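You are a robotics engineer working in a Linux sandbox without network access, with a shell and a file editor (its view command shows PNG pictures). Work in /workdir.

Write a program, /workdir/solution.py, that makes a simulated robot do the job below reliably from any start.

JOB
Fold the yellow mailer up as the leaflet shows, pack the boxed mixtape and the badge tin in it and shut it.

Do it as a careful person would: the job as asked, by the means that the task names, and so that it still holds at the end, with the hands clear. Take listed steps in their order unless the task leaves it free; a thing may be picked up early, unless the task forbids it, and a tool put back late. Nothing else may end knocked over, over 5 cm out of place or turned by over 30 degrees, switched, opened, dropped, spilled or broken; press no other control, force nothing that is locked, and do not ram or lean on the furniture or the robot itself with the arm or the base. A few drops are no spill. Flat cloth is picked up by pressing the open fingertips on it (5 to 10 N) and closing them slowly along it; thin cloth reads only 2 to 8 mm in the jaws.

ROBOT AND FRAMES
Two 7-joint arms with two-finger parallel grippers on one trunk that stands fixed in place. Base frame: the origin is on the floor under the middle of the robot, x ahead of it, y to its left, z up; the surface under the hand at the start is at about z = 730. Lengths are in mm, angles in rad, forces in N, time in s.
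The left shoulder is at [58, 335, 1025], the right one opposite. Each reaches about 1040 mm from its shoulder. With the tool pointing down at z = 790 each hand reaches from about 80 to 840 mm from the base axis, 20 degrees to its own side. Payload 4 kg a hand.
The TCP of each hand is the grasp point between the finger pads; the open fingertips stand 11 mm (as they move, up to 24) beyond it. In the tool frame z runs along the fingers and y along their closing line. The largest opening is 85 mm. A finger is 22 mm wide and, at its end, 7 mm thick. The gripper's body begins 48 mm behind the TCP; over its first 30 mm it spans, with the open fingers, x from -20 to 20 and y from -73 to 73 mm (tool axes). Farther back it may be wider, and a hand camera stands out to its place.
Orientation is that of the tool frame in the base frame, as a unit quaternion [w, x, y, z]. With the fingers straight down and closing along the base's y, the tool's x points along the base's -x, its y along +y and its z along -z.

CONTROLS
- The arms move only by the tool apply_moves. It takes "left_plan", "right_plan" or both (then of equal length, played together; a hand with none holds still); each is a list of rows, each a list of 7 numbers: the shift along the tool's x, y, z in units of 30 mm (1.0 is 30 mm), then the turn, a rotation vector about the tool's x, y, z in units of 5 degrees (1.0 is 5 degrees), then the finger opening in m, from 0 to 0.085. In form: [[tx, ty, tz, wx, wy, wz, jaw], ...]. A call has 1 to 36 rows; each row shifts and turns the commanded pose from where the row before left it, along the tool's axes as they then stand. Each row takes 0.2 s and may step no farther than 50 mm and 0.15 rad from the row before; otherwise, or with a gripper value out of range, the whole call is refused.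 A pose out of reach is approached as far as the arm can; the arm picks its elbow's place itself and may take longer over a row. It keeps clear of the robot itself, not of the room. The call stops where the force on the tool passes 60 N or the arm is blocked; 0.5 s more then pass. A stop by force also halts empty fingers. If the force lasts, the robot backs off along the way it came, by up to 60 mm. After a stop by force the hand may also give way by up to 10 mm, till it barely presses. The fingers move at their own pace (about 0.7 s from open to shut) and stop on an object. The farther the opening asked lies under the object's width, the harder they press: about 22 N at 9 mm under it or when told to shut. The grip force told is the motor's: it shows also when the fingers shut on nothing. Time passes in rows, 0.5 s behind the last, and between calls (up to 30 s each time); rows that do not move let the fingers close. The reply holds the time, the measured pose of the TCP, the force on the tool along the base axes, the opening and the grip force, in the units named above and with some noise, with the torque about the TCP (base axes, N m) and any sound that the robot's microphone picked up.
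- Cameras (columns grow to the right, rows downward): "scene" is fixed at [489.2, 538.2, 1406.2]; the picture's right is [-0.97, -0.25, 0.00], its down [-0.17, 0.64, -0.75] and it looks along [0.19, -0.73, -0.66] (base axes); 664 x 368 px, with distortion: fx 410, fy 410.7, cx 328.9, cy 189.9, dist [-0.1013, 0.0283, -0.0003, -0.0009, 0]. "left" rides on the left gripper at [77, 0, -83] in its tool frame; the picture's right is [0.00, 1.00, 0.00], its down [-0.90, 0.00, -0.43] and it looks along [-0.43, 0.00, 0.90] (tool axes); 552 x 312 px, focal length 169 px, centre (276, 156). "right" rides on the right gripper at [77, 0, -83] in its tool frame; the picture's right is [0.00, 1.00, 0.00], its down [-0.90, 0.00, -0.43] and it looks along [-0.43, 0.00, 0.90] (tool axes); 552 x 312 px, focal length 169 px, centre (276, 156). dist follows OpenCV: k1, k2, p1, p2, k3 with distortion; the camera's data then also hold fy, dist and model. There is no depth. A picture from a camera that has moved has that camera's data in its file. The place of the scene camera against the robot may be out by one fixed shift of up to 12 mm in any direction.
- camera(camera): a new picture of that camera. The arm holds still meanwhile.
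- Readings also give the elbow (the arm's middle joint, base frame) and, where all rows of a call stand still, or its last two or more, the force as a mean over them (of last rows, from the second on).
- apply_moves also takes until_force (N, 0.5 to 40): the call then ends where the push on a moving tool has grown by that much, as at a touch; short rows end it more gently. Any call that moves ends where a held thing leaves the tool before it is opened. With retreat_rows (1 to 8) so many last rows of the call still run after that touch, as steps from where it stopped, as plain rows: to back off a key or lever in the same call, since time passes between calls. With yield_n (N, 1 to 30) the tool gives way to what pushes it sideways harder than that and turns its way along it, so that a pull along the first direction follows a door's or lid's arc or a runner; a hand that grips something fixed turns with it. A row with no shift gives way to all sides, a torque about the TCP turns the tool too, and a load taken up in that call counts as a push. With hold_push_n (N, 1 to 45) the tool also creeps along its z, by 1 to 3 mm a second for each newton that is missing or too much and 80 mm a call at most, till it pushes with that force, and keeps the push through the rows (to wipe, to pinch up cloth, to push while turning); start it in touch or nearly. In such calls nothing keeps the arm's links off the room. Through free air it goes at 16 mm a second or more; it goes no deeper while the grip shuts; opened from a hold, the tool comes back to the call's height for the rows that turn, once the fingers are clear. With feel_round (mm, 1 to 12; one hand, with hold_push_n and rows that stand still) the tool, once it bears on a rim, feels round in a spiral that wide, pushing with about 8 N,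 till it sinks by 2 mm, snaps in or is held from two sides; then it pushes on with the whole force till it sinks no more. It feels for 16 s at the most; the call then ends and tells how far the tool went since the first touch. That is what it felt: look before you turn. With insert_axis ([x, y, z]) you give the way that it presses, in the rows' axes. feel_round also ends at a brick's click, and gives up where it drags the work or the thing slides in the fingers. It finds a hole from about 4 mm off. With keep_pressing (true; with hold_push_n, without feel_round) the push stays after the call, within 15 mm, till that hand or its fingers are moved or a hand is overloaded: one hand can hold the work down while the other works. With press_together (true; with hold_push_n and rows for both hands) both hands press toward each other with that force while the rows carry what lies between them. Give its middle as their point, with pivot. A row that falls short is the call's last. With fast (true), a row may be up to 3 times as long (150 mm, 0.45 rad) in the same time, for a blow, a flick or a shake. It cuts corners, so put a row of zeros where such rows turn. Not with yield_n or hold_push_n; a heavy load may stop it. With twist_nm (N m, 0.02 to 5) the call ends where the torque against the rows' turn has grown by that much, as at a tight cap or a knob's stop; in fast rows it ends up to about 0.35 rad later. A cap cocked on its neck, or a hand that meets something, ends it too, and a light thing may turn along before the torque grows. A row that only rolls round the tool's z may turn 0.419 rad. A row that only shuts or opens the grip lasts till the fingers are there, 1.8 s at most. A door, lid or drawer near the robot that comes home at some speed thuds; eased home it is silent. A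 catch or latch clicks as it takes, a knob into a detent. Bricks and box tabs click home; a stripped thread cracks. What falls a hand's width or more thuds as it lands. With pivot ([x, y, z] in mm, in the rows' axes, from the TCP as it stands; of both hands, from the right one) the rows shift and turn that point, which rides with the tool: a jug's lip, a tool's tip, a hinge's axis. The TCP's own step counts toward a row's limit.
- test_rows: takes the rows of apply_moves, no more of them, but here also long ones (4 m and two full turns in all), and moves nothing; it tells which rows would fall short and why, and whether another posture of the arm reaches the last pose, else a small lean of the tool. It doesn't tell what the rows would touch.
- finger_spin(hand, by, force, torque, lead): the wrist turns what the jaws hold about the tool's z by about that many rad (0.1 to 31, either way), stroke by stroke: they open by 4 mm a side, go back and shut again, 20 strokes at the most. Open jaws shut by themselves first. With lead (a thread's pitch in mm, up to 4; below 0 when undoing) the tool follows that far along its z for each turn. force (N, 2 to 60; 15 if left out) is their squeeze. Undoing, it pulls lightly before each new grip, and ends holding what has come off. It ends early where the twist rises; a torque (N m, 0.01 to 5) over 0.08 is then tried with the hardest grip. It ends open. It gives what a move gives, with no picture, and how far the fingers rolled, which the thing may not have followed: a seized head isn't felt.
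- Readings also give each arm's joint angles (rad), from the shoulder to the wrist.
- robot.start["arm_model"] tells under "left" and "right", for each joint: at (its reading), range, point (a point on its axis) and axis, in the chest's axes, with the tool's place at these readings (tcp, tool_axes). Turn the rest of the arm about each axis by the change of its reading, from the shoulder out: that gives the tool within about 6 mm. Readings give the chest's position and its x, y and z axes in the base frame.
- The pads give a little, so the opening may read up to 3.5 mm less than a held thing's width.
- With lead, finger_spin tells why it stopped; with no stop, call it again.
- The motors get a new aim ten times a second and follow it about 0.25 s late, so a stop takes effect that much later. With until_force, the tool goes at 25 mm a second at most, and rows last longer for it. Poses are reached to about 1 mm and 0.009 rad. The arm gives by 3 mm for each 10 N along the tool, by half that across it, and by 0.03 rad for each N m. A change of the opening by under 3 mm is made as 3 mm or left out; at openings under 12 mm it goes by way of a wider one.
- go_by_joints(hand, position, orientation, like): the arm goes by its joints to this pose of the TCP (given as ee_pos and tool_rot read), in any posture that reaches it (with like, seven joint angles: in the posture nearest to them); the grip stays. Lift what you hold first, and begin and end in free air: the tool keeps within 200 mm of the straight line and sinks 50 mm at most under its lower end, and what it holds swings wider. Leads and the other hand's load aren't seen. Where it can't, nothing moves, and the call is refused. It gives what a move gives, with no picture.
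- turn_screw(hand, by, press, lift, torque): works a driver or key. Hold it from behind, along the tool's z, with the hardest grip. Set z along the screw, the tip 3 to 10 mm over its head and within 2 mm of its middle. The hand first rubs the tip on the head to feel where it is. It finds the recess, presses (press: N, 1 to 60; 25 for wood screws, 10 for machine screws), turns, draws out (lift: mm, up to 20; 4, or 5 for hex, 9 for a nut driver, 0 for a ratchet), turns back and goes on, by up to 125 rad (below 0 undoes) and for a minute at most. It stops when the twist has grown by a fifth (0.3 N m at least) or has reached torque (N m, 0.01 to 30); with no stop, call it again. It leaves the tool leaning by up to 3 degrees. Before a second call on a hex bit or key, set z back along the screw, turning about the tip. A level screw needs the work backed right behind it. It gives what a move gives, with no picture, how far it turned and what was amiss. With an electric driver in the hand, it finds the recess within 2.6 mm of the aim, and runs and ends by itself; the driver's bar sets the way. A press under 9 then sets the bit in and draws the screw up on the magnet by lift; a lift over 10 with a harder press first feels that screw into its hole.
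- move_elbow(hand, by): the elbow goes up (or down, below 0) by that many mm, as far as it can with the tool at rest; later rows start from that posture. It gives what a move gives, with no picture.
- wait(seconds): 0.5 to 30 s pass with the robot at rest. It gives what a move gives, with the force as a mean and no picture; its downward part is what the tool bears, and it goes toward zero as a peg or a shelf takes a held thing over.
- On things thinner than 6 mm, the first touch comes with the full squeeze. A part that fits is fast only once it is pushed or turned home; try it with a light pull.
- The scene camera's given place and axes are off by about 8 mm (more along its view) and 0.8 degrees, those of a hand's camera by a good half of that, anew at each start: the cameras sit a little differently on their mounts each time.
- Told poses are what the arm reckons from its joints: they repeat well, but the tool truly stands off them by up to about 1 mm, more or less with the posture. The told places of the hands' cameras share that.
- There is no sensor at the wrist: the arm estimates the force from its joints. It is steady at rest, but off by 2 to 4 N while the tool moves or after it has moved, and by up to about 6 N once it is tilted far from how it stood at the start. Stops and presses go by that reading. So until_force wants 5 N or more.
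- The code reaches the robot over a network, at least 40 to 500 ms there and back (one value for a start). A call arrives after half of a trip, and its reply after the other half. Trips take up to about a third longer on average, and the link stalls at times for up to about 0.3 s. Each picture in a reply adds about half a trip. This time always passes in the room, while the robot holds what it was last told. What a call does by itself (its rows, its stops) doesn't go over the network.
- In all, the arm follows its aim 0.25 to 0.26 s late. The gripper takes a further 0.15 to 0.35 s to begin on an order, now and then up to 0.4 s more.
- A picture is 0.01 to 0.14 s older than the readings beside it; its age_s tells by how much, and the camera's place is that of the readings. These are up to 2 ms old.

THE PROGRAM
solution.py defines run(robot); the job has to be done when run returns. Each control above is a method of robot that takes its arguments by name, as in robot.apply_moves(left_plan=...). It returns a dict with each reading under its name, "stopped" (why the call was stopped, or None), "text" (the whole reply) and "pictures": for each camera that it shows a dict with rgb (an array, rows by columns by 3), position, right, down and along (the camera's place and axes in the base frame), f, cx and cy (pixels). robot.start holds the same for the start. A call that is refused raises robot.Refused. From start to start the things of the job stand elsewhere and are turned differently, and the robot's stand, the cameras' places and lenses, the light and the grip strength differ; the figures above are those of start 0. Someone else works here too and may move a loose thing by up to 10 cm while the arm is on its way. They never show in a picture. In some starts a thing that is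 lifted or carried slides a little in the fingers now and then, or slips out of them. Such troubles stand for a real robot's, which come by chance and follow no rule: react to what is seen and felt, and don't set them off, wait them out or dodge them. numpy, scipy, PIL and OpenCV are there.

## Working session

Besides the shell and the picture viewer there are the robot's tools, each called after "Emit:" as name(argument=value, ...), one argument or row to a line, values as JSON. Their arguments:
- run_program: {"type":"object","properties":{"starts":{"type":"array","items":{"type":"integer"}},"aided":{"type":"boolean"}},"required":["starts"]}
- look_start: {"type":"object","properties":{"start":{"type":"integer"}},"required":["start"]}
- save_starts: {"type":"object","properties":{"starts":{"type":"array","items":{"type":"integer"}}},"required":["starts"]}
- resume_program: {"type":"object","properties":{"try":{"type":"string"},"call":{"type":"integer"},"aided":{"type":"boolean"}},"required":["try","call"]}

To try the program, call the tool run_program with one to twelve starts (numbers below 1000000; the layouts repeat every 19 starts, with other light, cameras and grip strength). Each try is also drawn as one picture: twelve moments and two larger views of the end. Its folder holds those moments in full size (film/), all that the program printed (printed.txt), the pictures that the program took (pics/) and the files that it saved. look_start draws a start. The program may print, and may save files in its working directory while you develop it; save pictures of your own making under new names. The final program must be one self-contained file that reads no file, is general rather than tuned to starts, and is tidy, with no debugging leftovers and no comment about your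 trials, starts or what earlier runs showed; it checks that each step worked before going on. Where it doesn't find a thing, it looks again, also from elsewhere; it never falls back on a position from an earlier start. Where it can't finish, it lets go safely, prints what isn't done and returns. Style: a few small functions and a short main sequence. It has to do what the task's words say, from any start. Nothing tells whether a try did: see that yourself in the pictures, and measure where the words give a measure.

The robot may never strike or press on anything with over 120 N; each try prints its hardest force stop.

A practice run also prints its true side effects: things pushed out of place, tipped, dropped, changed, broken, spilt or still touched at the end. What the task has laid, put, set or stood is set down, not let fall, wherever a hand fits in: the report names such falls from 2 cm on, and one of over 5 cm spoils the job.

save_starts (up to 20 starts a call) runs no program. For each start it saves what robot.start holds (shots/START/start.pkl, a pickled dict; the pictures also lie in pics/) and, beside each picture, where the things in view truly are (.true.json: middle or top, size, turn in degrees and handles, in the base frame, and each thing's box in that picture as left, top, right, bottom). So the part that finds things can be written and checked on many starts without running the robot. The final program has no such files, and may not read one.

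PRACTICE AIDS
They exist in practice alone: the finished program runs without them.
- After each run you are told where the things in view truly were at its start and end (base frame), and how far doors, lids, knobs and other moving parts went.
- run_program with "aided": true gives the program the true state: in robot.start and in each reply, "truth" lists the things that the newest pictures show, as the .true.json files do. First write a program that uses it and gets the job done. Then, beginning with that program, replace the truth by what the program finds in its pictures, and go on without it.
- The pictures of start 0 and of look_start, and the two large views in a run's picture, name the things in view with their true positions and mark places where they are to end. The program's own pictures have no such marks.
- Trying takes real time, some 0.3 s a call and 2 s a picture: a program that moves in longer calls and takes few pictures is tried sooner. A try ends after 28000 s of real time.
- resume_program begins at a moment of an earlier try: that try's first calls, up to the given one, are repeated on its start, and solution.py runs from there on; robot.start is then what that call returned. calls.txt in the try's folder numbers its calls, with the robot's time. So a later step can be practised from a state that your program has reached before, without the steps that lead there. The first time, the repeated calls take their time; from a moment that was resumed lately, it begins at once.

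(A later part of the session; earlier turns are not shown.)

```bash
cd /workdir && cat src/fold.py src/pack.py src/main.py
```

```text
# ---------------------------------------------------------------- folding

FAR, NEAR = (-11, 0), (11, 0)      # the fingertips' corners far from and near to the hand's camera
EARS = ('front ear', 'back ear')


def slide_blank(arms, box, goal):
    """Cage the flat blank by two corners between an ear and a side flap, and slide it to this place."""
    def pulled(side):
        return 1 if (box.world((0, side * 154, 0)) - goal.world((0, side * 154, 0))) @ box.axes[:, 0] > -1 else -1

    def corner(place, side, gap, height):
        end = pulled(side)
        return place.tip((end * (52.5 + gap), side * (159 + gap), height),
                         aim(ahead=10 * (end > 0), spin=90 * side), 0, (0, 7 * side * end))
    arms.travel({s: [corner(box, s, 7, 110), corner(box, s, 7, 10)] for s in HAND})
    seen = measure_mailer([arms.view(s) for s in HAND], box, {})
    if seen and np.abs(seen.pose - box.pose).max() < 6:
        arms.move({s: [corner(box, s, 7, -1), corner(box, s, 0, -1)] for s in HAND}, step=10)
        between = [Place(*box.pose + k * (goal.pose - box.pose)) for k in (0.25, 0.5, 0.75, 1)]
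        arms.move({s: [corner(place, s, 0, -1.5) for place in between] for s in HAND}, step=14)
        arms.travel({s: [corner(goal, s, 5, 1), corner(goal, s, 5, 30)] for s in HAND})
        box.move_to(*goal.pose)
    inspect(arms, box, HAND)
    return lies_at(box, goal)


def lies_at(box, goal):
    return np.all(np.abs(box.pose - goal.pose) < (3.5, 15, 2.5))


def fold_back_wall(arms, box, goal):
    """Rock the blank on the table's edge to get a finger under the lid, then sweep the lid over."""
    if not lies_at(box, goal):
        arms.rise(-1, 100)
        attempt(slide_blank, arms, box, goal, times=4)
    rock, hold, under = aim(ahead=45), aim(ahead=70), inward(1, 62)
    arms.travel({-1: [box.tip((-90, 40, 70), rock, 0, NEAR), box.tip((-90, 40, 10), rock, 0, NEAR)],
                 1: [box.tip((155, 150, 70), under), box.tip((155, 150, 12), under)]})
    arms.move({-1: [box.tip((-88, 40, -16), rock, 0, NEAR)]}, step=10)
    arms.move({1: [box.tip((155, 102, 12), under)]})
    arms.travel({-1: [box.tip((-90, 40, 20), rock, 0, NEAR), box.tip((-4, 55, 16), hold, 0, NEAR)]})
    arms.press(-1, 28)

    def behind(angle):
        x, z = polar(blend(angle, 90, 140, 105, 75), angle) + polar(14, angle - 90)
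        return box.tip((52.5 + x, blend(angle, 15, 50, 102, 75), z),
                       inward(1, blend(angle, 15, 50, 62, 80), blend(angle, 40, 90, 0, -15)))
    arms.move({1: [behind(a) for a in range(20, 161, 10)]})
    arms.call('wait', seconds=4)
    arms.travel({1: [behind(a) for a in range(135, 59, -15)] + [box.tip((130, 175, 100), inward(1, 70)),
                                                                box.tip((0, 190, 200), inward(1, 45))]})
    return inspect(arms, box, [1], {'back': 86})


def fold_front_wall(arms, box):
    """Come under the overhanging front wall and fold it far over."""
    hold, under = aim(left=-45, ahead=9), aim(ahead=50)
    arms.travel({1: [box.tip((-15, 190, 130), hold)]})
    arms.travel({-1: [arms.shifted(-1, 25 * UP), box.tip((-110, -20, 40), under, 0, FAR)]})
    arms.travel({1: [box.tip((-5, 52, 70), hold), box.tip((16, 52, 16), hold)],
                 -1: [box.tip((-110, -20, 0), under, 0, FAR), box.tip((-110, -20, -20), under, 0, FAR)]})
    arms.press(1, 32)

    def outside(angle):
        x, z = polar(blend(angle, 40, 90, 36, 42), 180 - angle) + polar(1.5, 270 - angle)
        return box.tip((x - 52.5, -20, z + 1.5), aim(ahead=blend(angle, 80, 155, 50, 15)), 0, FAR)
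    arms.move({-1: [box.tip((-84, -20, -20), under, 0, FAR)] + [outside(a) for a in range(5, 171, 15)]})
    arms.call('wait', seconds=4)
    arms.travel({-1: [outside(a) for a in range(135, 59, -25)] + [box.tip((-90, -60, 90), aim(ahead=30))]})
    box.folds.update({(ear, s): -20 for ear in EARS for s in HAND})
    return inspect(arms, box, [-1], {'front': 88})


def fold_ears(arms, box, side):
    """Sweep each ear of this side round its corner till it nearly lies on its wall."""
    for end in (-1, 1):
        axes = aim(left=-32 * side, ahead=4 + 8 * end)

        def spot(out, within, height=10):
            return box.tip((end * (54 - within), side * (100 + out), height), axes)
        sweep = [spot(41, 8), spot(28, 22), spot(8, 28), spot(-12, 32), spot(-24, 30), spot(-30, 22)]
        arms.move({side: [spot(72, -42, 30), spot(72, -42), spot(42, -42)] + sweep + [sweep[-1]] * 5})
        arms.travel({side: [spot(-24, 30), spot(-5, 34), spot(25, 38), spot(72, 30, 20)]})
    return inspect(arms, box, [side], {(ear, side): 88 for ear in EARS})


def hold_floor(arms, box, side):
    axes = aim(left=-12 * side, ahead=14)
    arms.travel({side: [box.tip((0, side * 200, 85), axes), box.tip((0, side * 36, 80), axes),
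                        box.tip((8, side * 36, 14), axes)]})
    arms.press(side, 30)


def leave_floor(arms, box, side):
    up = 70 * UP - 8 * box.axes[:, 0]
    arms.travel({side: [arms.shifted(side, up), arms.shifted(side, up + box.axes[:, 1] * side * 170)]})


def straighten_walls(arms, box, side):
    """Push the front wall and the lid upright again."""
    front = [box.tip((x, side * y, z), aim(ahead=15), 0, FAR) for x, y, z in (
        (-60, 170, 70), (-80, 60, 70), (-75, 60, 38), (-50, 60, 38), (-50, 60, 38), (-70, 60, 38), (-70, 60, 70))]
    arms.move({side: front + [box.tip((-10, side * 200, 80), inward(side, 60))]})
    arms.move({side: [box.tip((x, side * y, 100), inward(side, 80, -12)) for x, y in (
        (110, 170), (110, 100), (90, 80), (54, 80), (54, 80), (85, 80), (90, 170))] + [
        box.tip((0, side * 190, 200), inward(side, 45))]})
    return inspect(arms, box, [side], {'front': 90, 'back': 88})


def raise_side(arms, box, side, edge):
    """Come under the side flap where it overhangs, and stand it up against the ears."""
    clear = np.clip(-edge.local(box.world((0, side * 190, 0)))[0] + 30, -6, 0)

    def spot(x, y, z, ahead=28):
        return box.tip((x, side * y, z), inward(side, 50, ahead), 0, NEAR)

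    def rising(angle):
        y, z = polar(88, angle) + polar(1.5, angle - 90)
        return spot(blend(angle, 18, 45, -36, -16), 103.2 + y, 1.5 + z, blend(angle, 18, 60, 28, 0))
    arms.travel({side: [spot(-30, 226, 60), spot(-48, 222, 22), spot(clear - 48, 220, -10)]})
    arms.move({side: [spot(clear - 42, 190, -10), spot(clear - 40, 189, 22)] + [rising(a) for a in range(18, 91, 12)]})


def fold_side_wall(arms, box, side, edge):
    """Roll the inner wall over with one finger, the other staying outside, pinch the walls and press the tabs home."""
    raise_side(arms, box, side, edge)
    jaw, upright = 50, aim(ahead=8)

    def rolling(angle):
        y, z = polar(blend(angle, 180, 230, 38, 35), angle) + polar(2, angle - 90)
        return box.tip((0, side * (blend(angle, 120, 250, 103.2, 96.2) + y), 50.5 + z),
                       aim(left=-side * blend(angle, 135, 225, 42, 0), ahead=8), jaw,
                       (0, -side * (jaw / 2 + blend(angle, 120, 160, 7, 0))))

    def astride(height, opening=0):
        return box.tip((0, side * 99.5, height), upright, opening)
    arms.move({side: [rolling(a) for a in (85, 85, *range(105, 241, 15))] + [astride(14)] * 4})
    for lift in (19, 22, 25):      # rising lets the tabs slide over the floor
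        arms.move({side: [astride(16), astride(lift), astride(lift)]})
        pinched = 7.5 < arms.width(side) < 12
        if pinched:
            break
    arms.travel({side: [astride(19, 24)] * 3 + [astride(64, 24)]})
    if pinched:
        arms.move({side: [astride(z) for z in (62, 62, 62, 48, 42, 36, 36)]})
    arms.travel({side: [astride(80)]})
    return inspect(arms, box, [side], {('outer', side): 90, ('top', side): 93, ('inner', side): 87}) and pinched


def grip_lid(arms, box, side):
    """Take the upright lid from above, over the tuck flap."""
    def over(x, y, z, jaw=70):
        return box.tip((x, side * y, z), inward(side, 0), jaw)
    arms.travel({side: [over(0, 140, 220), over(54, -10, 220), over(54, -10, 190)]})
    arms.move({side: [over(54, -10, 145)] + [over(54, -10, 136, 0)] * 5})
    return 1 < arms.width(side) < 6


def leave_lid(arms, box, side):
    arms.travel({side: [arms.shifted(side, 0, 40)] * 3 + [arms.shifted(side, 80 * UP, 40),
                        arms.shifted(side, 80 * UP + side * 200 * box.axes[:, 1], 0)]})


def slide_tray(arms, box, goal):
    """Slide the tray by its lid to where it stands wholly on the table."""
    if grip_lid(arms, box, 1):
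        arms.move({1: [goal.tip((54, -10, 136), inward(1, 0))]}, step=15)
        box.move_to(*goal.pose)
    leave_lid(arms, box, 1)
    inspect(arms, box, HAND)
    return near_to(box, goal)


def near_to(box, goal):
    return np.all(np.abs(box.pose - goal.pose) < (14, 35, 10))


def fold_tray(arms, box, edge):
    """The leaflet's first steps, with the blank overhanging the table's edge so that fingers get under its panels."""
    attempt(fold_back_wall, arms, box, Place(*edge.pose + (27, 0, 0)))
    attempt(fold_front_wall, arms, box, times=2)
    attempt(fold_ears, arms, box, -1)
    attempt(straighten_walls, arms, box, -1)
    attempt(fold_side_wall, arms, box, -1, edge, times=1)
    leave_floor(arms, box, 1)
    hold_floor(arms, box, -1)
    inspect(arms, box, [1])
    attempt(fold_ears, arms, box, 1)
    attempt(fold_side_wall, arms, box, 1, edge, times=1)
    leave_floor(arms, box, -1)
    inspect(arms, box, HAND)


# ---------------------------------------------------------------- shutting

def pinch_wing(arms, box, side, gap):
    """Sweep the wing over with one finger, the other staying behind the lid, and pinch it to this gap."""
    axes, jaw = inward(side, 75), 44

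    def behind(angle):
        y, x = polar(24, -angle) + polar(4.5, 90 - angle)
        return box.tip((54 + x + jaw / 2 + 3.5, side * (92 + y), 112), axes, jaw)
    arms.travel({side: [box.tip((0, side * 190, 180), inward(side, 50), jaw), box.tip((100, side * 160, 112), axes, jaw), behind(-25)]})
    arms.move({side: [behind(a) for a in range(0, 141, 20)] + [box.tip((51, side * 68, 112), axes, gap)] * 6})


def leave_wing(arms, box, side):
    axes = inward(side, 75)
    arms.travel({side: [box.tip((48, side * 70, 112), axes, 30)] * 3 + [box.tip((45, side * 160, 125), axes, 50)]})


def fold_left_wing(arms, box):
    if grip_lid(arms, box, -1):
        pinch_wing(arms, box, 1, 8)
        leave_wing(arms, box, 1)
    leave_lid(arms, box, -1)
    return inspect(arms, box, HAND, {('wing', 1): 92})


def fold_right_wing_and_tuck(arms, box):
    """The hand that pinches the wing keeps the lid still while the other bends the tuck flap far over."""
    axes = inward(1, 10)

    def behind(angle, into=0.0):
        normal = polar(1.0, angle)
        x, z = polar(30, 90 + angle) + (1.5 - into) * normal
        return box.touch((53 + x, -35, 153.5 + z), (normal[0], 0, normal[1]), axes)
    if grip_lid(arms, box, 1):
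        pinch_wing(arms, box, -1, 0)
        if 4 < arms.width(-1) < 9:
            arms.travel({1: [arms.shifted(1, 0, 30)] * 3 + [arms.shifted(1, 75 * UP, 30), box.tip((75, -35, 208), axes),
                             behind(0, -10)]})
            arms.move({1: [behind(a, 1 + a / 40) for a in (*range(0, 141, 20), 140, 140)]}, step=14)
            arms.travel({1: [behind(a) for a in (120, 100, 80, 60)] + [box.tip((30, 0, 205), axes)]})
        leave_wing(arms, box, -1)
    if arms.tips(1)[2] < TABLE + 190:
        leave_lid(arms, box, 1)
    return inspect(arms, box, HAND, {('wing', -1): 102, 'tuck': 70})


def hold_wall(arms, box, side):
    """Lay both fingertips on the top of a side wall, clear of the lid's way."""
    axes = inward(side, 82)
    arms.travel({side: [box.tip((0, side * 160, 85), axes, 50, FAR), box.tip((0, side * 99.5, 62), axes, 50, FAR)]})
    arms.press(side, 36)


def leave_wall(arms, box, side):
    axes = inward(side, 82)
    arms.travel({side: [arms.shifted(side, 45 * UP), box.tip((-20, side * 170, 110), axes, 50, FAR)]})


def shut_lid(arms, box):
    """Bring the lid down, one finger on it and one bending the tuck flap in behind the front wall."""
    axes, jaw = aim(ahead=15, spin=90), 36

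    def front_finger(*points):
        return [box.tip((x, 0, z), axes, jaw, (0, jaw / 2)) for x, z in points]
    hold_wall(arms, box, -1)
    inspect(arms, box, [1])
    arms.travel({1: front_finger((40, 205), (76, 190), (76, 142))})
    arms.move({1: front_finger((31, 136), (3, 120), (-13, 106), (-54, 104), (-54, 104), (-50, 92), (-35, 84),
                               (-35, 84), (-36, 68), (-38, 60))}, step=12)
    arms.move({1: front_finger((-62, 58), (-62, 58), (-64, 41), (-64, 38), (-64, 38))}, step=12)
    arms.travel({1: front_finger((-66, 110))})
    leave_wall(arms, box, -1)
    return inspect(arms, box, HAND, {'lid': 90, 'tuck': 90})


def shut(arms, box):
    attempt(fold_left_wing, arms, box)
    attempt(fold_right_wing_and_tuck, arms, box, times=2)
    attempt(shut_lid, arms, box)


# ---------------------------------------------------------------- the things to pack

def within_reach(side, goal):
    wrist = goal[0] - 309 * goal[1][:, 2]
    return np.linalg.norm(wrist - (58, 335 * side, 1025)) < 705


def approach(arms, thing, hover, heights):
    """Come down toward a thing, looking at it from each height. False if it is no longer as and where it was."""
    side = thing.side
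    for height in heights:
        arms.travel({side: [hover(height)]})
        seen = measure_thing([arms.view(side)], type(thing))
        if not seen or seen.standing != thing.standing or np.linalg.norm(seen.origin - thing.origin) > 12:
            return False
        thing.move_to(*seen.pose[:2], thing.yaw + (seen.yaw - thing.yaw + 90) % 180 - 90)
    return True


def close_on(arms, side, grip, width, lift):
    """Go to the grip with open fingers, shut them and lift. False if they meet something or hold nothing."""
    if arms.move({side: [grip(85)]}, step=5, until_force=8):
        arms.move({side: [grip(85)] + [grip(0)] * 5})
        arms.loaded.add(side)
        if abs(arms.width(side) - width) < 5 and carry(arms, side, [arms.shifted(side, lift * UP)]):
            return True
    let_go(arms, side)
    return False


def carry(arms, side, path, step=30.0):
    """Move with a thing in the hand. False if it has slipped out."""
    width = arms.width(side)
    if not arms.move({side: path}, step=step, carrying=True) or arms.width(side) < width - 8:
        arms.loaded.discard(side)
    return side in arms.loaded


def let_go(arms, side):
    arms.move({side: [arms.shifted(side, 0, 85)] * 2})
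    arms.loaded.discard(side)


def lay_down(arms, tape, spot):
    """Take the upright mixtape by its faces, lean it far over at this spot and let it sink flat with one finger."""
    def leaning(place, tilt, jaw, lift=0.0, back=0.0):
        x, z = polar(8.5, tilt) + polar(44 + back, 90 + tilt)
        return *place.tip((x - 8.5, 0, z + lift), aim(ahead=tilt, spin=90), 17)[:2], jaw
    tilt = next((t for t in range(0, 40, 3) if within_reach(1, leaning(tape, t, 0))), 39)
    arms.travel({1: [leaning(tape, tilt, 85, back=130)]})
    if (approach(arms, tape, lambda back: leaning(tape, tilt, 85, back=back), (90, 42))
            and close_on(arms, 1, lambda jaw: leaning(tape, tilt, jaw), 17, 18)):
        foot = Place(*spot.pose + (42, 0, 0))
        if carry(arms, 1, [leaning(foot, 20, 0, 18), leaning(foot, 58, 0, 10)]):
            arms.move({1: [leaning(foot, 58, 0)]}, step=5, carrying=True, until_force=6)
            arms.move({1: [leaning(foot, 58, 36)] * 3 + [leaning(foot, 58, 36, -2, 45)]}, step=10)
            arms.loaded.discard(1)
            arms.travel({1: [leaning(foot, 58, 85, 40, 60), spot.tip((0, 0, 120), inward(1, 0), 85)]})
            tape.move_to(*spot.pose)
        else:
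            let_go(arms, 1)


def drag(arms, thing, spot):
    """Press the shut fingertips on a lying thing and draw it over the table to this spot."""
    side, way = thing.side, thing.origin - spot.origin
    axes = inward(side, 35, np.clip(np.degrees(np.arctan2(way[0], -side * way[1])), 0, 90))

    def over(place, height, back=0.0, jaw=0.0):
        return Place(*place.origin[:2]).tip((thing.size[2] + height) * UP - back * axes[:, 2], axes, jaw, FAR)
    if approach(arms, thing, lambda back: over(thing, 10, back, 85), (120, 45)):
        arms.travel({side: [over(thing, 10, 45)] * 3 + [over(thing, 10)]})
        if not arms.move({side: [over(thing, -12)]}, step=5, until_force=5):
            arms.move({side: [over(thing, -4), over(spot, -4)]}, step=15)
            thing.move_to(*spot.origin[:2], thing.yaw)
        arms.travel({side: [arms.shifted(side, 40 * UP)]})


def flat_grip(thing, jaw, height=0.0):
    """The goal that holds a lying thing across its width, by the upper part of its edges."""
    return *thing.tip((0, 0, thing.size[2] - 10 + height), inward(thing.side, 0), thing.size[0])[:2], jaw


def can_grip(box, thing):
    """Whether a lying thing is within reach, and far enough from the mailer for the hand and its camera."""
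    x, y, _ = box.local(thing.origin)
    return within_reach(thing.side, flat_grip(thing, 0, 30)) and (x > 155 or thing.side * y > 240)


def take_flat(arms, thing):
    if thing.yaw > 60:
        thing.move_to(*thing.pose - (0, 0, 180))
    return (approach(arms, thing, lambda height: flat_grip(thing, 85, height), (90, 24))
            and close_on(arms, thing.side, lambda jaw: flat_grip(thing, jaw), thing.size[0], 15))


def set_aside(arms, thing, spot):
    """See to it that a thing lies flat and out of the way of the folding. Gives it as it then lies."""
    for _ in range(7):
        if thing.standing:
            lay_down(arms, thing, spot)
        elif thing.side * thing.origin[1] - thing.size[1] / 2 > blend(thing.origin[0], 620, 660, 240, 185):
            return thing
        else:
            drag(arms, thing, spot)
        thing = find(arms, type(thing), thing)
    raise Trouble(f'could not set the {thing.name} aside')


def put_in(arms, box, thing):
    """Lower what the hand holds into the mailer, leaning it clear of the lid, and let go just over the floor."""
    side, width = thing.side, thing.size[0]

    def holding(rise, out=0.0, ahead=0.0):
        x, z = polar(rise, 99)
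        return *box.tip((4 + x + ahead, thing.berth + side * out, 22 + z), aim(ahead=9, spin=90 * side), width)[:2], 0
    ahead = min(box.local(thing.origin)[0], 150)
    if carry(arms, side, [holding(5, 260, ahead), holding(5, 260), holding(55, 190), holding(55, 8), holding(35, 8)]):
        if arms.move({side: [holding(-4, 8)]}, step=5, carrying=True, until_force=8):
            arms.move({side: [holding(-4)]}, step=5, carrying=True)
    arms.move({side: [arms.shifted(side, 0, width + 6)] * 4})
    arms.loaded.discard(side)
    arms.rise(side, 130)


def inside(box, thing):
    return np.all(np.abs(box.local(thing.origin)[:2]) < (52, 100))


def packed(arms, box, kind):
    """Whether the thing is seen lying in the mailer."""
    inspect(arms, box, [kind.side])
    for x in (-160, -80):
        arms.travel({kind.side: [box.tip((x, kind.side * 160, 205), inward(kind.side, 35))]})
        thing = measure_thing([arms.view(kind.side)], kind, CARD)
        if thing and inside(box, thing):
            return not thing.standing
    return False


def pack(arms, box, thing, spot):
    """One hand holds the tray while the other sets the thing in it."""
    side, kind = thing.side, type(thing)
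    hold_wall(arms, box, -side)
    inspect(arms, box, [side])
    for _ in range(8):
        thing = find(arms, kind, thing)
        if inside(box, thing):
            break
        if thing.standing:
            lay_down(arms, thing, spot)
        elif not can_grip(box, thing):
            drag(arms, thing, spot)
        elif take_flat(arms, thing):
            put_in(arms, box, thing)
            if packed(arms, box, kind):
                leave_wall(arms, box, -side)
                inspect(arms, box, HAND)
                return
    raise Trouble(f'could not pack the {kind.name}')


# ---------------------------------------------------------------- the job

def stand_clear(arms):
    """Set down what a hand still holds, open both hands and take them up and away."""
    for side in HAND:
        try:
            if side in arms.loaded:
                arms.move({side: [arms.shifted(side, -100 * UP)]}, step=5, until_force=8)
            arms.move({side: [arms.shifted(side, 0, min(arms.width(side) + 10, 85))] * 2})
            arms.rise(side, 230)
            arms.travel({side: [Place(520, 280 * side).tip((0, 0, 260), inward(side, 20), 85)]})
        except Trouble as trouble:
            print(f'The {HAND[side]} hand could not withdraw: {trouble}')


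def run(robot):
    arms = Arms(robot)
    left_to_do = ['fold the mailer', 'pack the mixtape', 'pack the badge tin', 'shut the mailer']
    try:
        box, edge, views = survey(arms)
        spots = {kind: Place(edge.origin[0] + 185, 380 * kind.side) for kind in (Mixtape, Tin)}
        things = [set_aside(arms, measure_thing(views, kind) or find(arms, kind), spot) for kind, spot in spots.items()]
        fold_tray(arms, box, edge)
        attempt(slide_tray, arms, box, Place(*edge.pose + (70, 0, 0)))
        left_to_do.pop(0)
        for thing in things:
            pack(arms, box, thing, spots[type(thing)])
            left_to_do.pop(0)
        shut(arms, box)
    except Trouble as trouble:
        print(f'Stopped: {trouble}. Not done: {", ".join(left_to_do)}.')
    stand_clear(arms)
```

```bash
cd /workdir && cat src/dev.py; cat t12.py; cat rs.py sub.py lg.sh pk.sh; cat pkd.py; ls runs | tail -20
```

```text
import pickle,sys
np.set_printoptions(precision=1, suppress=True, linewidth=200)
KNOWN={'stopped','text','time','chest position','chest axes','truth','pictures','arm_model','taken'}|{h+'_'+k for h in('left','right') for k in ('ee_pos','tool_rot','force','ft_torque','grip_width','grip_force','joint angles','elbow')}
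_call=Arms.call; NC=[0]; SEEN={}; AR=[None]; LOG=open('log.txt','w')
def log(*x): print(*x,file=LOG,flush=True)
def who():
    f=sys._getframe(2); out=[]
    while f and len(out)<2:
        if f.f_code.co_name not in('move','travel','call','_dcall','view','press','rise','attempt','carry') and f.f_code.co_name[0]!='<': out.append(f.f_code.co_name)
        f=f.f_back
    return '<'.join(out)
def _dcall(self,control,**o):
    AR[0]=self; r=_call(self,control,**o); NC[0]+=1; w=who()
    odd=[(k,v) for k,v in r.items() if k not in KNOWN and not any(x in k for x in ('joints allow','mean force','so far','still pressing','stopped in'))]
    if control=='camera':
        T={x['name']:x for x in r.get('truth') or []}; SEEN.update(T); SEEN['now']=T; c=o['camera']; s=1 if c=='left' else -1
        pickle.dump(dict(r['pictures'][c],truth=r.get('truth'),side=s,tag=w,width=self.width(s),pose=self.pose(s),mount=self.mounts[s].copy()),open('snap_%03d_%s_%s.pkl'%(NC[0],c[0],w.replace('<','-')),'wb'))
    else: log(NC[0],'%.0fs'%r['time'],w,*[f"{HAND[s][0]} z{self.tips(s)[2]-730:.0f} w{self.width(s):.1f} F{np.round(r[HAND[s]+'_force']).astype(int)}" for s in HAND],r.get('stopped') or '',str(odd)[:200] if odd else '')
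    return r
Arms.call=_dcall
def short(k): return k[14:].replace('left ','L').replace('right ','R').replace(' wall','').replace('front ear','Fe').replace('back ear','Be').replace('lid wing','wing')
def tplace(a=None):
    T=SEEN['now'] if a is None else {x['name']:x for x in a.state['truth']}; m=T['yellow mailer']; c=np.array(m['centre']); yaw=m['yaw']+90
    if yaw>90: yaw-=180
    piv={'right outer wall':(0,-103.2),'left outer wall':(0,103.2),'front wall':(-52.5,0),'back wall':(52.5,0)}
    A=[(0,0)];B=[c[:2]]
    for k,v in piv.items():
        if 'yellow mailer '+k in T: A.append(v); B.append(T['yellow mailer '+k]['pivot'][:2])
    A=np.array(A,float);B=np.array(B,float); a0=A-A.mean(0); b0=B-B.mean(0)
    w=3000.; r=np.radians(yaw)
    th=np.arctan2((a0[:,0]*b0[:,1]-a0[:,1]*b0[:,0]).sum()+w*np.sin(r),(a0*b0).sum()+w*np.cos(r))
    o=B.mean(0)-turn(UP,np.degrees(th))[:2,:2]@A.mean(0)
    return Place(o[0],o[1],np.degrees(th))
_mm,_mt=measure_mailer,measure_thing; LAST={}
def measure_mailer(views,box,made):
    r=_mm(views,box,made); T=SEEN.get('now',{}); ch={short(k):round(v['now']) for k,v in sorted(T.items()) if 'now' in v and abs(v['now']-LAST.get(k,0))>2.5}
    LAST.update({k:v['now'] for k,v in T.items() if short(k) in ch})
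    log(NC[0],'  BOX',who(),r and r.pose,r and 'moved %s m%.3f'%(r.pose-box.pose,match(views,'yellow',r.faces())),r and 'yellow mailer' in T and 'err %s'%(r.pose-tplace().pose),r and {k:r.folds[k] for k in made if r.folds[k]!=made[k]} or '',ch or '')
    return r
def measure_thing(views,kind,on=0.0):
    r=_mt(views,kind,on); t=next((v for k,v in SEEN.get('now',{}).items() if kind.name in k),None)
    log(NC[0],'  THING',who(),kind.name,r and (r.pose,r.standing,'%.2f'%match(views,kind.colour,r.faces())),t and ('true',t['centre'],(t['yaw']+180)%180-90,t.get('tilt')))
    return r
def frames():
    f=sys._getframe(); d={}
    while f:
        if f.f_code.co_name=='run': d=f.f_locals
        f=f.f_back
    return d
STATES={}
_mv=Arms.move
def _dump(self):
    d=frames(); b,e=d.get('box'),d.get('edge')
    STATES[NC[0]]=dict(goal={s:(g[0].tolist(),g[1].tolist(),float(g[2])) for s,g in self.goal.items()},mounts={s:m.tolist() for s,m in self.mounts.items()},loaded=list(self.loaded),
        box=b and (b.pose.tolist(),{k:float(v) for k,v in b.folds.items()}),edge=e and e.pose.tolist())
    open('states.txt','a').write('%d %r\n'%(NC[0],STATES[NC[0]]))
_c2=Arms.call
def call(self,control,**o):
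    _dump(self); return _c2(self,control,**o)
Arms.call=call
def restore(robot,st):
    a=Arms(robot); a.mounts={s:np.array(m) for s,m in st['mounts'].items()}; a.loaded=set(st['loaded'])
    a.goal={s:(np.array(g[0]),np.array(g[1]),g[2]) for s,g in st['goal'].items()} if st.get('goal') else {s:(*a.pose(s),0.0) for s in HAND}
    return a,Mailer(*st['box'][0],st['box'][1]),Place(*st['edge'])
def peek(a,s,tag=''):
    a.view(s); T=SEEN['now']; log('   PEEK',tag,{short(k):round(v['now']) for k,v in sorted(T.items()) if 'now' in v},'yellow mailer' in T and tplace().pose)
def run(robot):
    arms,box,edge=restore(robot,ST); side=-1
    def astride(height, opening=0,y=99.5):
        return box.tip((0, side * y, height), aim(ahead=8), opening)
    def pk(t):
        arms.view(1); T=SEEN['now']; a=[T['yellow mailer right '+k]['now'] for k in('outer wall','wall top','inner wall')]; c=np.radians(np.cumsum(a))
        log('   ',t,a,'tab y %.2f z %.2f'%(103.2+np.cos(c)@[49.1,6.9,46.3],1.5+np.sin(c)@[49.1,6.9,46.3]))
    def press():
        arms.travel({side: [astride(16,24)]*3+[astride(64,24)]}); pk('open')
        arms.move({side: [astride(z) for z in (62, 62, 62, 48, 42, 36, 36)]}); pk('press')
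        return arms.tips(side)[2]<783
    pk('start')
    arms.move({side:[astride(20,24)]+[astride(14)]*5}); pk('repinch')
    if press(): return
    arms.move({side:[astride(62),astride(62,24),astride(62,24),astride(20,24)]+[astride(20)]*4+[astride(26)]*2}); pk('lifted')
    arms.move({side:[astride(26,17)]*4}); pk('gap 17')
    arms.move({side:[astride(22,14),astride(19,11),astride(16,8),astride(13,5),astride(11,0),astride(11,0)]}); pk('down')
    press()
"""rs.py run call testfile : builds solution.py with ST = the state before call+1"""
import sys,os
st=[l.split(' ',1)[1] for l in open(f'runs/{sys.argv[1]}/states.txt') if l.split(' ',1)[0]==sys.argv[2]][-1]
open('/tmp/st.py','w').write('ST='+st); os.system('./mk.sh /tmp/st.py '+sys.argv[3])
def sub(f,a,b):
    f='/workdir/src/'+f+'.py'; s=open(f).read(); assert s.count(a)==1,(f,a,s.count(a)); open(f,'w').write(s.replace(a,b))
#!/bin/bash
# lg.sh run from to
awk -v a=$2 -v b=$3 '$1>=a && $1<=b' runs/$1/log.txt | sed -e 's/stopped in row \([0-9]*\) ([a-z]* hand): the force on the tool changed.*/TOUCH r\1/' -e 's/np.int64//g' -e 's/  */ /g' -e 's/<[a-z_]*//' | cut -c1-200
#!/bin/bash
python - $1 "$2" <<'P'
import sys,re
for l in open(f'/workdir/runs/{sys.argv[1]}/log.txt'):
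    if 'PEEK' in l: print(l.split('{')[0],' '.join(a+':'+b for a,b in re.findall(r"'([a-zA-Z ]*)': (-?\d+)",l) if re.match(sys.argv[2],a)), l.split('}')[1].strip())
    else: print(re.sub(r' +',' ',re.sub(r'stopped in row (\d+) \(\w+ hand\): the force on the tool changed.*',r'TOUCH\1',l.rstrip()))[:200])
P
from vx import *
for d in sorted(sum([glob.glob('runs/'+a+'*') for a in sys.argv[1:]],[])):
    out=[]
    for f in sorted(glob.glob(d+'/snap_*packed*')):
        p=pickle.load(open(f,'rb')); b=Place(*tp(p)); out.append(' '.join('%s %s'%(x['name'][6:],b.local(x['centre']).round(1)) for x in p['truth'] if x['name'] in('boxed mixtape','badge tin')))
    print(d[5:],' | '.join(out))
042_start31
042_start32
042_start35
042_start36
043_start14
043_start18
043_start4
043_start7
044_start1
044_start18
044_start9
045_start18
046_start18
047_start9
048_start12
048_start18
048_start2
048_start3
049_start3
050_start3
```

View /workdir/start0/pics/000_scene.png

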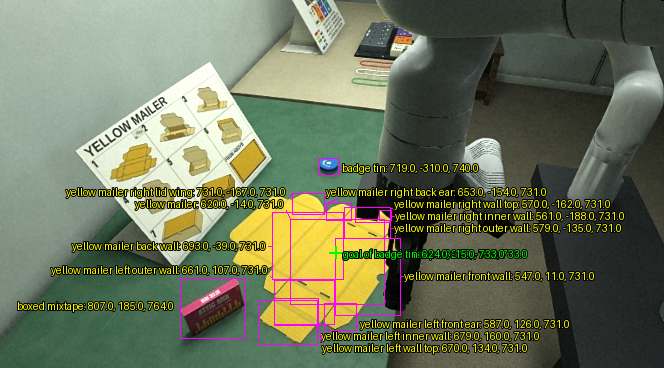

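```bash
cd /workdir && cat runs/050_start3/log.txt | cut -c1-220; cat runs/049_start3/log.txt | cut -c1-220; ./lg.sh 048_start3 60 72; ./lg.sh 048_start12 58 72
```

```text
    start [89.8, 69.6, 108.9] tab y 95.54 z 6.75
2 163s run<_run_code l z6 w0.0 F[-1 -1 32] r z14 w9.1 F[ 0 -2  0]  
    repinch [89.9, 70.5, 109.6] tab y 96.79 z 6.61
4 164s run<_run_code l z6 w0.0 F[-1 -1 32] r z64 w23.9 F[ 1  1 -2]  
    open [89.8, 69.6, 108.9] tab y 95.54 z 6.75
6 166s run<_run_code l z6 w0.0 F[ 0 -1 31] r z54 w0.0 F[-7 -4 32]  
    press [90.5, 68.7, 109.7] tab y 95.43 z 6.76
8 171s run<_run_code l z7 w0.0 F[-1 -1 34] r z23 w9.1 F[ 1 -1 -9]  
    lifted [90.0, 69.4, 110.7] tab y 96.82 z 6.73
10 173s run<_run_code l z7 w0.0 F[-1 -1 32] r z26 w17.2 F[0 0 0]  
    gap 17 [89.8, 69.6, 108.8] tab y 95.46 z 6.75
12 174s run<_run_code l z7 w0.0 F[-1  0 31] r z22 w9.1 F[-5 -5 21]  
    down [90.4, 70.4, 109.7] tab y 96.75 z 6.57
14 176s run<_run_code l z7 w0.0 F[-1  0 32] r z64 w24.4 F[ 0  1 -1]  
    open [89.7, 72.0, 106.8] tab y 95.69 z 6.48
16 178s run<_run_code l z7 w0.0 F[-1 -1 31] r z52 w0.0 F[-6 -2 29]  [('heard', 'click, click')]
    press [90.5, 93.7, 86.9] tab y 96.78 z 3.80
   PEEK open {'back': 86, 'front': 86, 'LBe': -23, 'LFe': -25, 'Louter': 0, 'Lwall top': 0, 'RBe': 90, 'RFe': 90, 'Rinner': 109, 'Rwing': 1, 'Router': 90, 'Rwall top': 70} [515.4  -4.2  -0.2]
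2 163s run<_run_code l z6 w0.0 F[ 0 -1 31] r z54 w0.0 F[-8 -4 33]  
   PEEK press {'back': 86, 'front': 86, 'LBe': -23, 'LFe': -25, 'Louter': 0, 'Lwall top': 0, 'RBe': 90, 'RFe': 90, 'Rinner': 110, 'Rwing': 1, 'Router': 90, 'Rwall top': 69} [515.4  -4.2  -0.2]
4 164s run<_run_code l z6 w0.0 F[ 0 -1 31] r z54 w0.0 F[-9 -5 39]  
   PEEK 33 {'back': 86, 'front': 86, 'LBe': -23, 'LFe': -25, 'Louter': 0, 'Lwall top': 0, 'RBe': 90, 'RFe': 90, 'Rinner': 110, 'Rwing': 1, 'Router': 90, 'Rwall top': 69} [515.4  -4.2  -0.2]
6 165s run<_run_code l z6 w0.0 F[ 0 -1 31] r z54 w0.0 F[-10  -6  43]  
   PEEK 30 {'back': 86, 'front': 86, 'LBe': -23, 'LFe': -25, 'Louter': 0, 'Lwall top': 0, 'RBe': 90, 'RFe': 90, 'Rinner': 110, 'Rwing': 1, 'Router': 90, 'Rwall top': 69} [515.4  -4.2  -0.2]
8 166s run<_run_code l z6 w0.0 F[ 0 -1 31] r z54 w0.0 F[-11  -7  48]  
   PEEK 27 {'back': 86, 'front': 86, 'LBe': -23, 'LFe': -25, 'Louter': 0, 'Lwall top': 0, 'RBe': 90, 'RFe': 90, 'Rinner': 110, 'Rwing': 1, 'Router': 90, 'Rwall top': 69} [515.4  -4.2  -0.2]
10 167s run<_run_code l z6 w0.0 F[ 0 -1 31] r z54 w0.0 F[-8 -3 38]  
   PEEK 102 {'back': 86, 'front': 86, 'LBe': -23, 'LFe': -25, 'Louter': 0, 'Lwall top': 0, 'RBe': 90, 'RFe': 90, 'Rinner': 110, 'Rwing': 1, 'Router': 90, 'Rwall top': 69} [515.4  -4.2  -0.2]
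12 168s run<_run_code l z6 w0.0 F[ 0 -1 31] r z54 w0.0 F[-7  1 37]  
   PEEK 105 {'back': 86, 'front': 86, 'LBe': -23, 'LFe': -25, 'Louter': 0, 'Lwall top': 0, 'RBe': 90, 'RFe': 90, 'Rinner': 108, 'Rwing': 1, 'Router': 90, 'Rwall top': 70} [515.6  -4.2  -0.2]
14 169s run<_run_code l z6 w0.0 F[ 0 -1 31] r z54 w0.0 F[-8 -6 39]  
   PEEK 99.5 {'back': 86, 'front': 86, 'LBe': -23, 'LFe': -25, 'Louter': 0, 'Lwall top': 0, 'RBe': 90, 'RFe': 90, 'Rinner': 110, 'Rwing': 1, 'Router': 90, 'Rwall top': 69} [515.8  -4.2   0. ]
16 170s run<_run_code l z6 w0.0 F[ 0 -1 31] r z54 w0.0 F[-8 -8 40]  
   PEEK 97 {'back': 86, 'front': 86, 'LBe': -23, 'LFe': -25, 'Louter': 0, 'Lwall top': 0, 'RBe': 90, 'RFe': 90, 'Rinner': 110, 'Rwing': 1, 'Router': 90, 'Rwall top': 69} [515.8  -4.    0. ]
18 171s run<_run_code l z6 w0.0 F[ 0 -1 32] r z80 w0.0 F[ 0  2 -1]  
   PEEK end {'back': 86, 'front': 86, 'LBe': -23, 'LFe': -25, 'Louter': 0, 'Lwall top': 0, 'RBe': 86, 'RFe': 88, 'Rinner': 64, 'Rwing': 1, 'Router': 52, 'Rwall top': 50} [515.8  -4.    0. ]
60 141s straighten_walls l z6 w0.0 F[-1 0 31] r z80 w0.0 F[-1 1 2] 
61 146s straighten_walls l z6 w0.0 F[-1 0 33] r z200 w0.0 F[0 2 2] 
62 147s inspect l z6 w0.0 F[-1 0 33] r z205 w0.0 F[0 0 0] 
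63 BOX inspect [514.2 -3.3 -0.2] moved [ 0.8 -0.2 -0.1] m0.997 err [-0.4 0.5 0.1] {'back': 87, 'front': 87, 'Lwing': -1}
64 150s raise_side l z6 w0.0 F[-1 0 33] r z-18 w0.0 F[0 1 1] 
65 152s raise_side l z6 w0.0 F[-1 0 33] r z81 w0.0 F[1 0 1] 
66 158s fold_side_wall l z7 w0.0 F[-1 -1 32] r z18 w9.1 F[-2 -1 8] 
67 159s fold_side_wall l z7 w0.0 F[-1 -1 32] r z18 w9.1 F[ 0 -2 -2] 
68 161s fold_side_wall l z7 w0.0 F[-1 -1 32] r z65 w23.9 F[ 1 0 -1] 
69 163s fold_side_wall l z7 w0.0 F[ 0 -1 32] r z54 w0.0 F[-7 -4 33] 
70 164s fold_side_wall l z7 w0.0 F[-1 -1 32] r z80 w0.0 F[ 1 0 -1] 
71 167s inspect l z7 w0.0 F[-1 -1 32] r z205 w0.0 F[1 0 2] 
72 BOX inspect [513.9 -4. -0.1] moved [-0.3 -0.7 0. ] m0.998 err [-1.5 0.1 0. ] {'RBe': 90, 'Rinner': 109}
58 138s inspect l z7 w0.0 F[ 0 3 33] r z205 w0.0 F[0 1 2] 
59 BOX inspect [510.4 -6.1 -1.2] moved [ 0.8 -0.8 -0.2] m0.941 err [-0.4 -1.8 -0.2] {'back': 80, 'front': 83, 'RBe': 86, 'RFe': 89}
60 146s straighten_walls l z7 w0.0 F[ 0 2 32] r z81 w0.0 F[ 1 -1 0] 
61 150s straighten_walls l z7 w0.0 F[ 1 1 32] r z200 w0.0 F[ 3 -1 -1] 
62 151s inspect l z7 w0.0 F[ 0 2 33] r z205 w0.0 F[3 2 3] 
63 BOX inspect [510.2 -5.1 -1.2] moved [-0.1 1. 0. ] m0.994 err [-0.5 -1.1 -0. ] {'back': 87, 'front': 88, 'Lwing': -2}
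64 153s raise_side l z7 w0.0 F[ 1 2 32] r z-19 w0.0 F[1 1 2] 
65 156s raise_side l z7 w0.0 F[ 1 2 32] r z81 w0.0 F[1 1 1] 
66 161s fold_side_wall l z7 w0.0 F[ 1 1 32] r z18 w9.6 F[-1 -1 9] 
67 162s fold_side_wall l z7 w0.0 F[ 1 1 32] r z18 w9.6 F[ 1 2 -2] 
68 164s fold_side_wall l z7 w0.0 F[ 1 1 32] r z65 w23.9 F[0 0 2] 
69 166s fold_side_wall l z7 w0.0 F[ 2 1 31] r z52 w0.0 F[-5 -2 31] [('heard', 'click, click')]
70 167s fold_side_wall l z7 w0.0 F[ 1 1 32] r z80 w0.0 F[ 2 -2 1] 
71 170s inspect l z7 w0.0 F[ 1 1 32] r z205 w0.0 F[1 1 0] 
72 BOX inspect [510.1 -5.6 -1.2] moved [-0.1 -0.5 -0. ] m0.996 err [-1.3 -1. -0.4] {'RBe': 89, 'Rinner': 87}
```

```bash
cd /workdir && grep -h "heard" runs/04[0-8]*/log.txt | sed -e "s/^[0-9]* [0-9]*s //" -e "s/ l z.*\[(/ [(/" | sort | uniq -c | sort -rn | head -20; grep -h -B3 -A1 "heard" runs/04[2-8]*/log.txt | grep fold_side | cut -c1-130 | head -80
```

```text
     10 fold_side_wall<fold_tray [('heard', 'click, click')]
      1 run<_run_code [('heard', 'click, click')]
65 156s raise_side<fold_side_wall l z7 w0.0 F[ 0  0 32] r z82 w0.0 F[ 2 -1 -1]  
66 163s fold_side_wall<fold_tray l z7 w0.0 F[ 1  1 32] r z19 w9.2 F[ 0 -2 11]  
67 164s fold_side_wall<fold_tray l z7 w0.0 F[ 1  1 32] r z65 w24.0 F[1 0 0]  
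68 167s fold_side_wall<fold_tray l z7 w0.0 F[ 1  1 31] r z52 w0.0 F[-4 -4 28]  [('heard', 'click, click')]
69 168s fold_side_wall<fold_tray l z7 w0.0 F[ 1  1 32] r z79 w0.0 F[2 0 1]  
85 209s raise_side<fold_side_wall l z81 w0.0 F[2 0 0] r z4 w0.0 F[-3 -5 28]  
86 215s fold_side_wall<fold_tray l z18 w9.2 F[-1  3 10] r z4 w0.0 F[-1 -3 28]  
87 217s fold_side_wall<fold_tray l z64 w24.0 F[1 1 0] r z4 w0.0 F[-2 -3 29]  
88 219s fold_side_wall<fold_tray l z52 w0.0 F[-4  5 32] r z4 w0.0 F[-1 -2 28]  [('heard', 'click, click')]
89 221s fold_side_wall<fold_tray l z79 w0.0 F[1 1 0] r z4 w0.0 F[-2 -3 29]  
65 165s raise_side<fold_side_wall l z7 w0.0 F[-1  2 32] r z81 w0.0 F[2 2 3]  
66 172s fold_side_wall<fold_tray l z7 w0.0 F[-1  2 31] r z17 w9.2 F[-1 -1 11]  
67 174s fold_side_wall<fold_tray l z7 w0.0 F[-1  2 32] r z64 w24.0 F[1 2 0]  
68 176s fold_side_wall<fold_tray l z7 w0.0 F[ 0  2 31] r z52 w0.0 F[-6 -2 32]  [('heard', 'click, click')]
69 177s fold_side_wall<fold_tray l z6 w0.0 F[-1  2 32] r z80 w0.0 F[1 1 0]  
85 220s raise_side<fold_side_wall l z81 w0.0 F[ 1  2 -2] r z5 w0.0 F[-3 -4 29]  
86 226s fold_side_wall<fold_tray l z17 w9.5 F[-1  2  8] r z5 w0.0 F[-2 -3 29]  
87 228s fold_side_wall<fold_tray l z64 w24.0 F[ 2  1 -1] r z5 w0.0 F[-2 -3 29]  
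88 230s fold_side_wall<fold_tray l z52 w0.0 F[-5  4 30] r z5 w0.0 F[-1 -2 29]  [('heard', 'click, click')]
89 231s fold_side_wall<fold_tray l z80 w0.0 F[ 0 -1 -1] r z5 w0.0 F[-2 -3 30] stopped in row 1 (left hand): the held thing left th
66 161s fold_side_wall<fold_tray l z7 w0.0 F[ 1  1 32] r z18 w9.6 F[-1 -1  9]  
67 162s fold_side_wall<fold_tray l z7 w0.0 F[ 1  1 32] r z18 w9.6 F[ 1  2 -2]  
68 164s fold_side_wall<fold_tray l z7 w0.0 F[ 1  1 32] r z65 w23.9 F[0 0 2]  
69 166s fold_side_wall<fold_tray l z7 w0.0 F[ 2  1 31] r z52 w0.0 F[-5 -2 31]  [('heard', 'click, click')]
70 167s fold_side_wall<fold_tray l z7 w0.0 F[ 1  1 32] r z80 w0.0 F[ 2 -2  1]  
87 210s fold_side_wall<fold_tray l z18 w9.3 F[ 0  1 11] r z5 w0.0 F[-2 -4 30]  
88 211s fold_side_wall<fold_tray l z18 w9.3 F[3 0 2] r z5 w0.0 F[-2 -4 30]  
89 213s fold_side_wall<fold_tray l z63 w23.9 F[ 1 -1  1] r z5 w0.0 F[-2 -4 30]  
90 215s fold_side_wall<fold_tray l z52 w0.0 F[-5  2 33] r z5 w0.0 F[-1 -3 29]  [('heard', 'click, click')]
91 216s fold_side_wall<fold_tray l z79 w0.0 F[ 2  0 -1] r z5 w0.0 F[-2 -3 29]  
66 158s fold_side_wall<fold_tray l z7 w0.0 F[-3  4 31] r z17 w19.5 F[0 3 7]  
67 160s fold_side_wall<fold_tray l z7 w0.0 F[-3  4 31] r z19 w9.6 F[1 0 0]  
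68 162s fold_side_wall<fold_tray l z7 w0.0 F[-2  4 31] r z64 w24.4 F[ 1 -2 -1]  
69 164s fold_side_wall<fold_tray l z7 w0.0 F[-2  3 30] r z52 w0.0 F[-8 -4 32]  [('heard', 'click, click')]
70 165s fold_side_wall<fold_tray l z7 w0.0 F[-2  3 31] r z79 w0.0 F[-1  0  1]  
87 210s fold_side_wall<fold_tray l z18 w19.5 F[-2 -5  5] r z5 w0.0 F[-1 -4 28]  
88 212s fold_side_wall<fold_tray l z19 w9.6 F[-1  2 -2] r z5 w0.0 F[-1 -4 30]  
89 214s fold_side_wall<fold_tray l z65 w24.4 F[-2  0  0] r z5 w0.0 F[-1 -4 29]  
90 216s fold_side_wall<fold_tray l z52 w0.0 F[-8  3 28] r z5 w0.0 F[ 0 -3 29]  [('heard', 'click, click')]
91 217s fold_side_wall<fold_tray l z81 w0.0 F[-2  0  0] r z5 w0.0 F[-1 -3 30]  
87 219s fold_side_wall<fold_tray l z17 w9.1 F[ 0 -2  8] r z5 w0.0 F[-3 -1 29]  
88 220s fold_side_wall<fold_tray l z17 w9.1 F[ 3 -4 -3] r z5 w0.0 F[-3 -2 29]  
89 223s fold_side_wall<fold_tray l z64 w24.0 F[ 1 -1  1] r z5 w0.0 F[-3 -2 29]  
90 225s fold_side_wall<fold_tray l z52 w0.0 F[-8  4 32] r z5 w0.0 F[-2 -1 28]  [('heard', 'click, click')]
91 226s fold_side_wall<fold_tray l z80 w0.0 F[ 0 -2  0] r z5 w0.0 F[-2 -2 29]  
87 205s fold_side_wall<fold_tray l z19 w9.6 F[-1  0 10] r z5 w0.0 F[-2 -3 28]  
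88 206s fold_side_wall<fold_tray l z19 w9.6 F[ 2 -2 -1] r z5 w0.0 F[-2 -3 29]  
89 208s fold_side_wall<fold_tray l z64 w23.9 F[ 0 -1  1] r z5 w0.0 F[-2 -2 27]  
90 210s fold_side_wall<fold_tray l z51 w0.0 F[-8  4 29] r z5 w0.0 F[-1 -3 30]  [('heard', 'click, click')]
91 211s fold_side_wall<fold_tray l z80 w0.0 F[ 2 -2  1] r z5 w0.0 F[-2 -3 30]  
```

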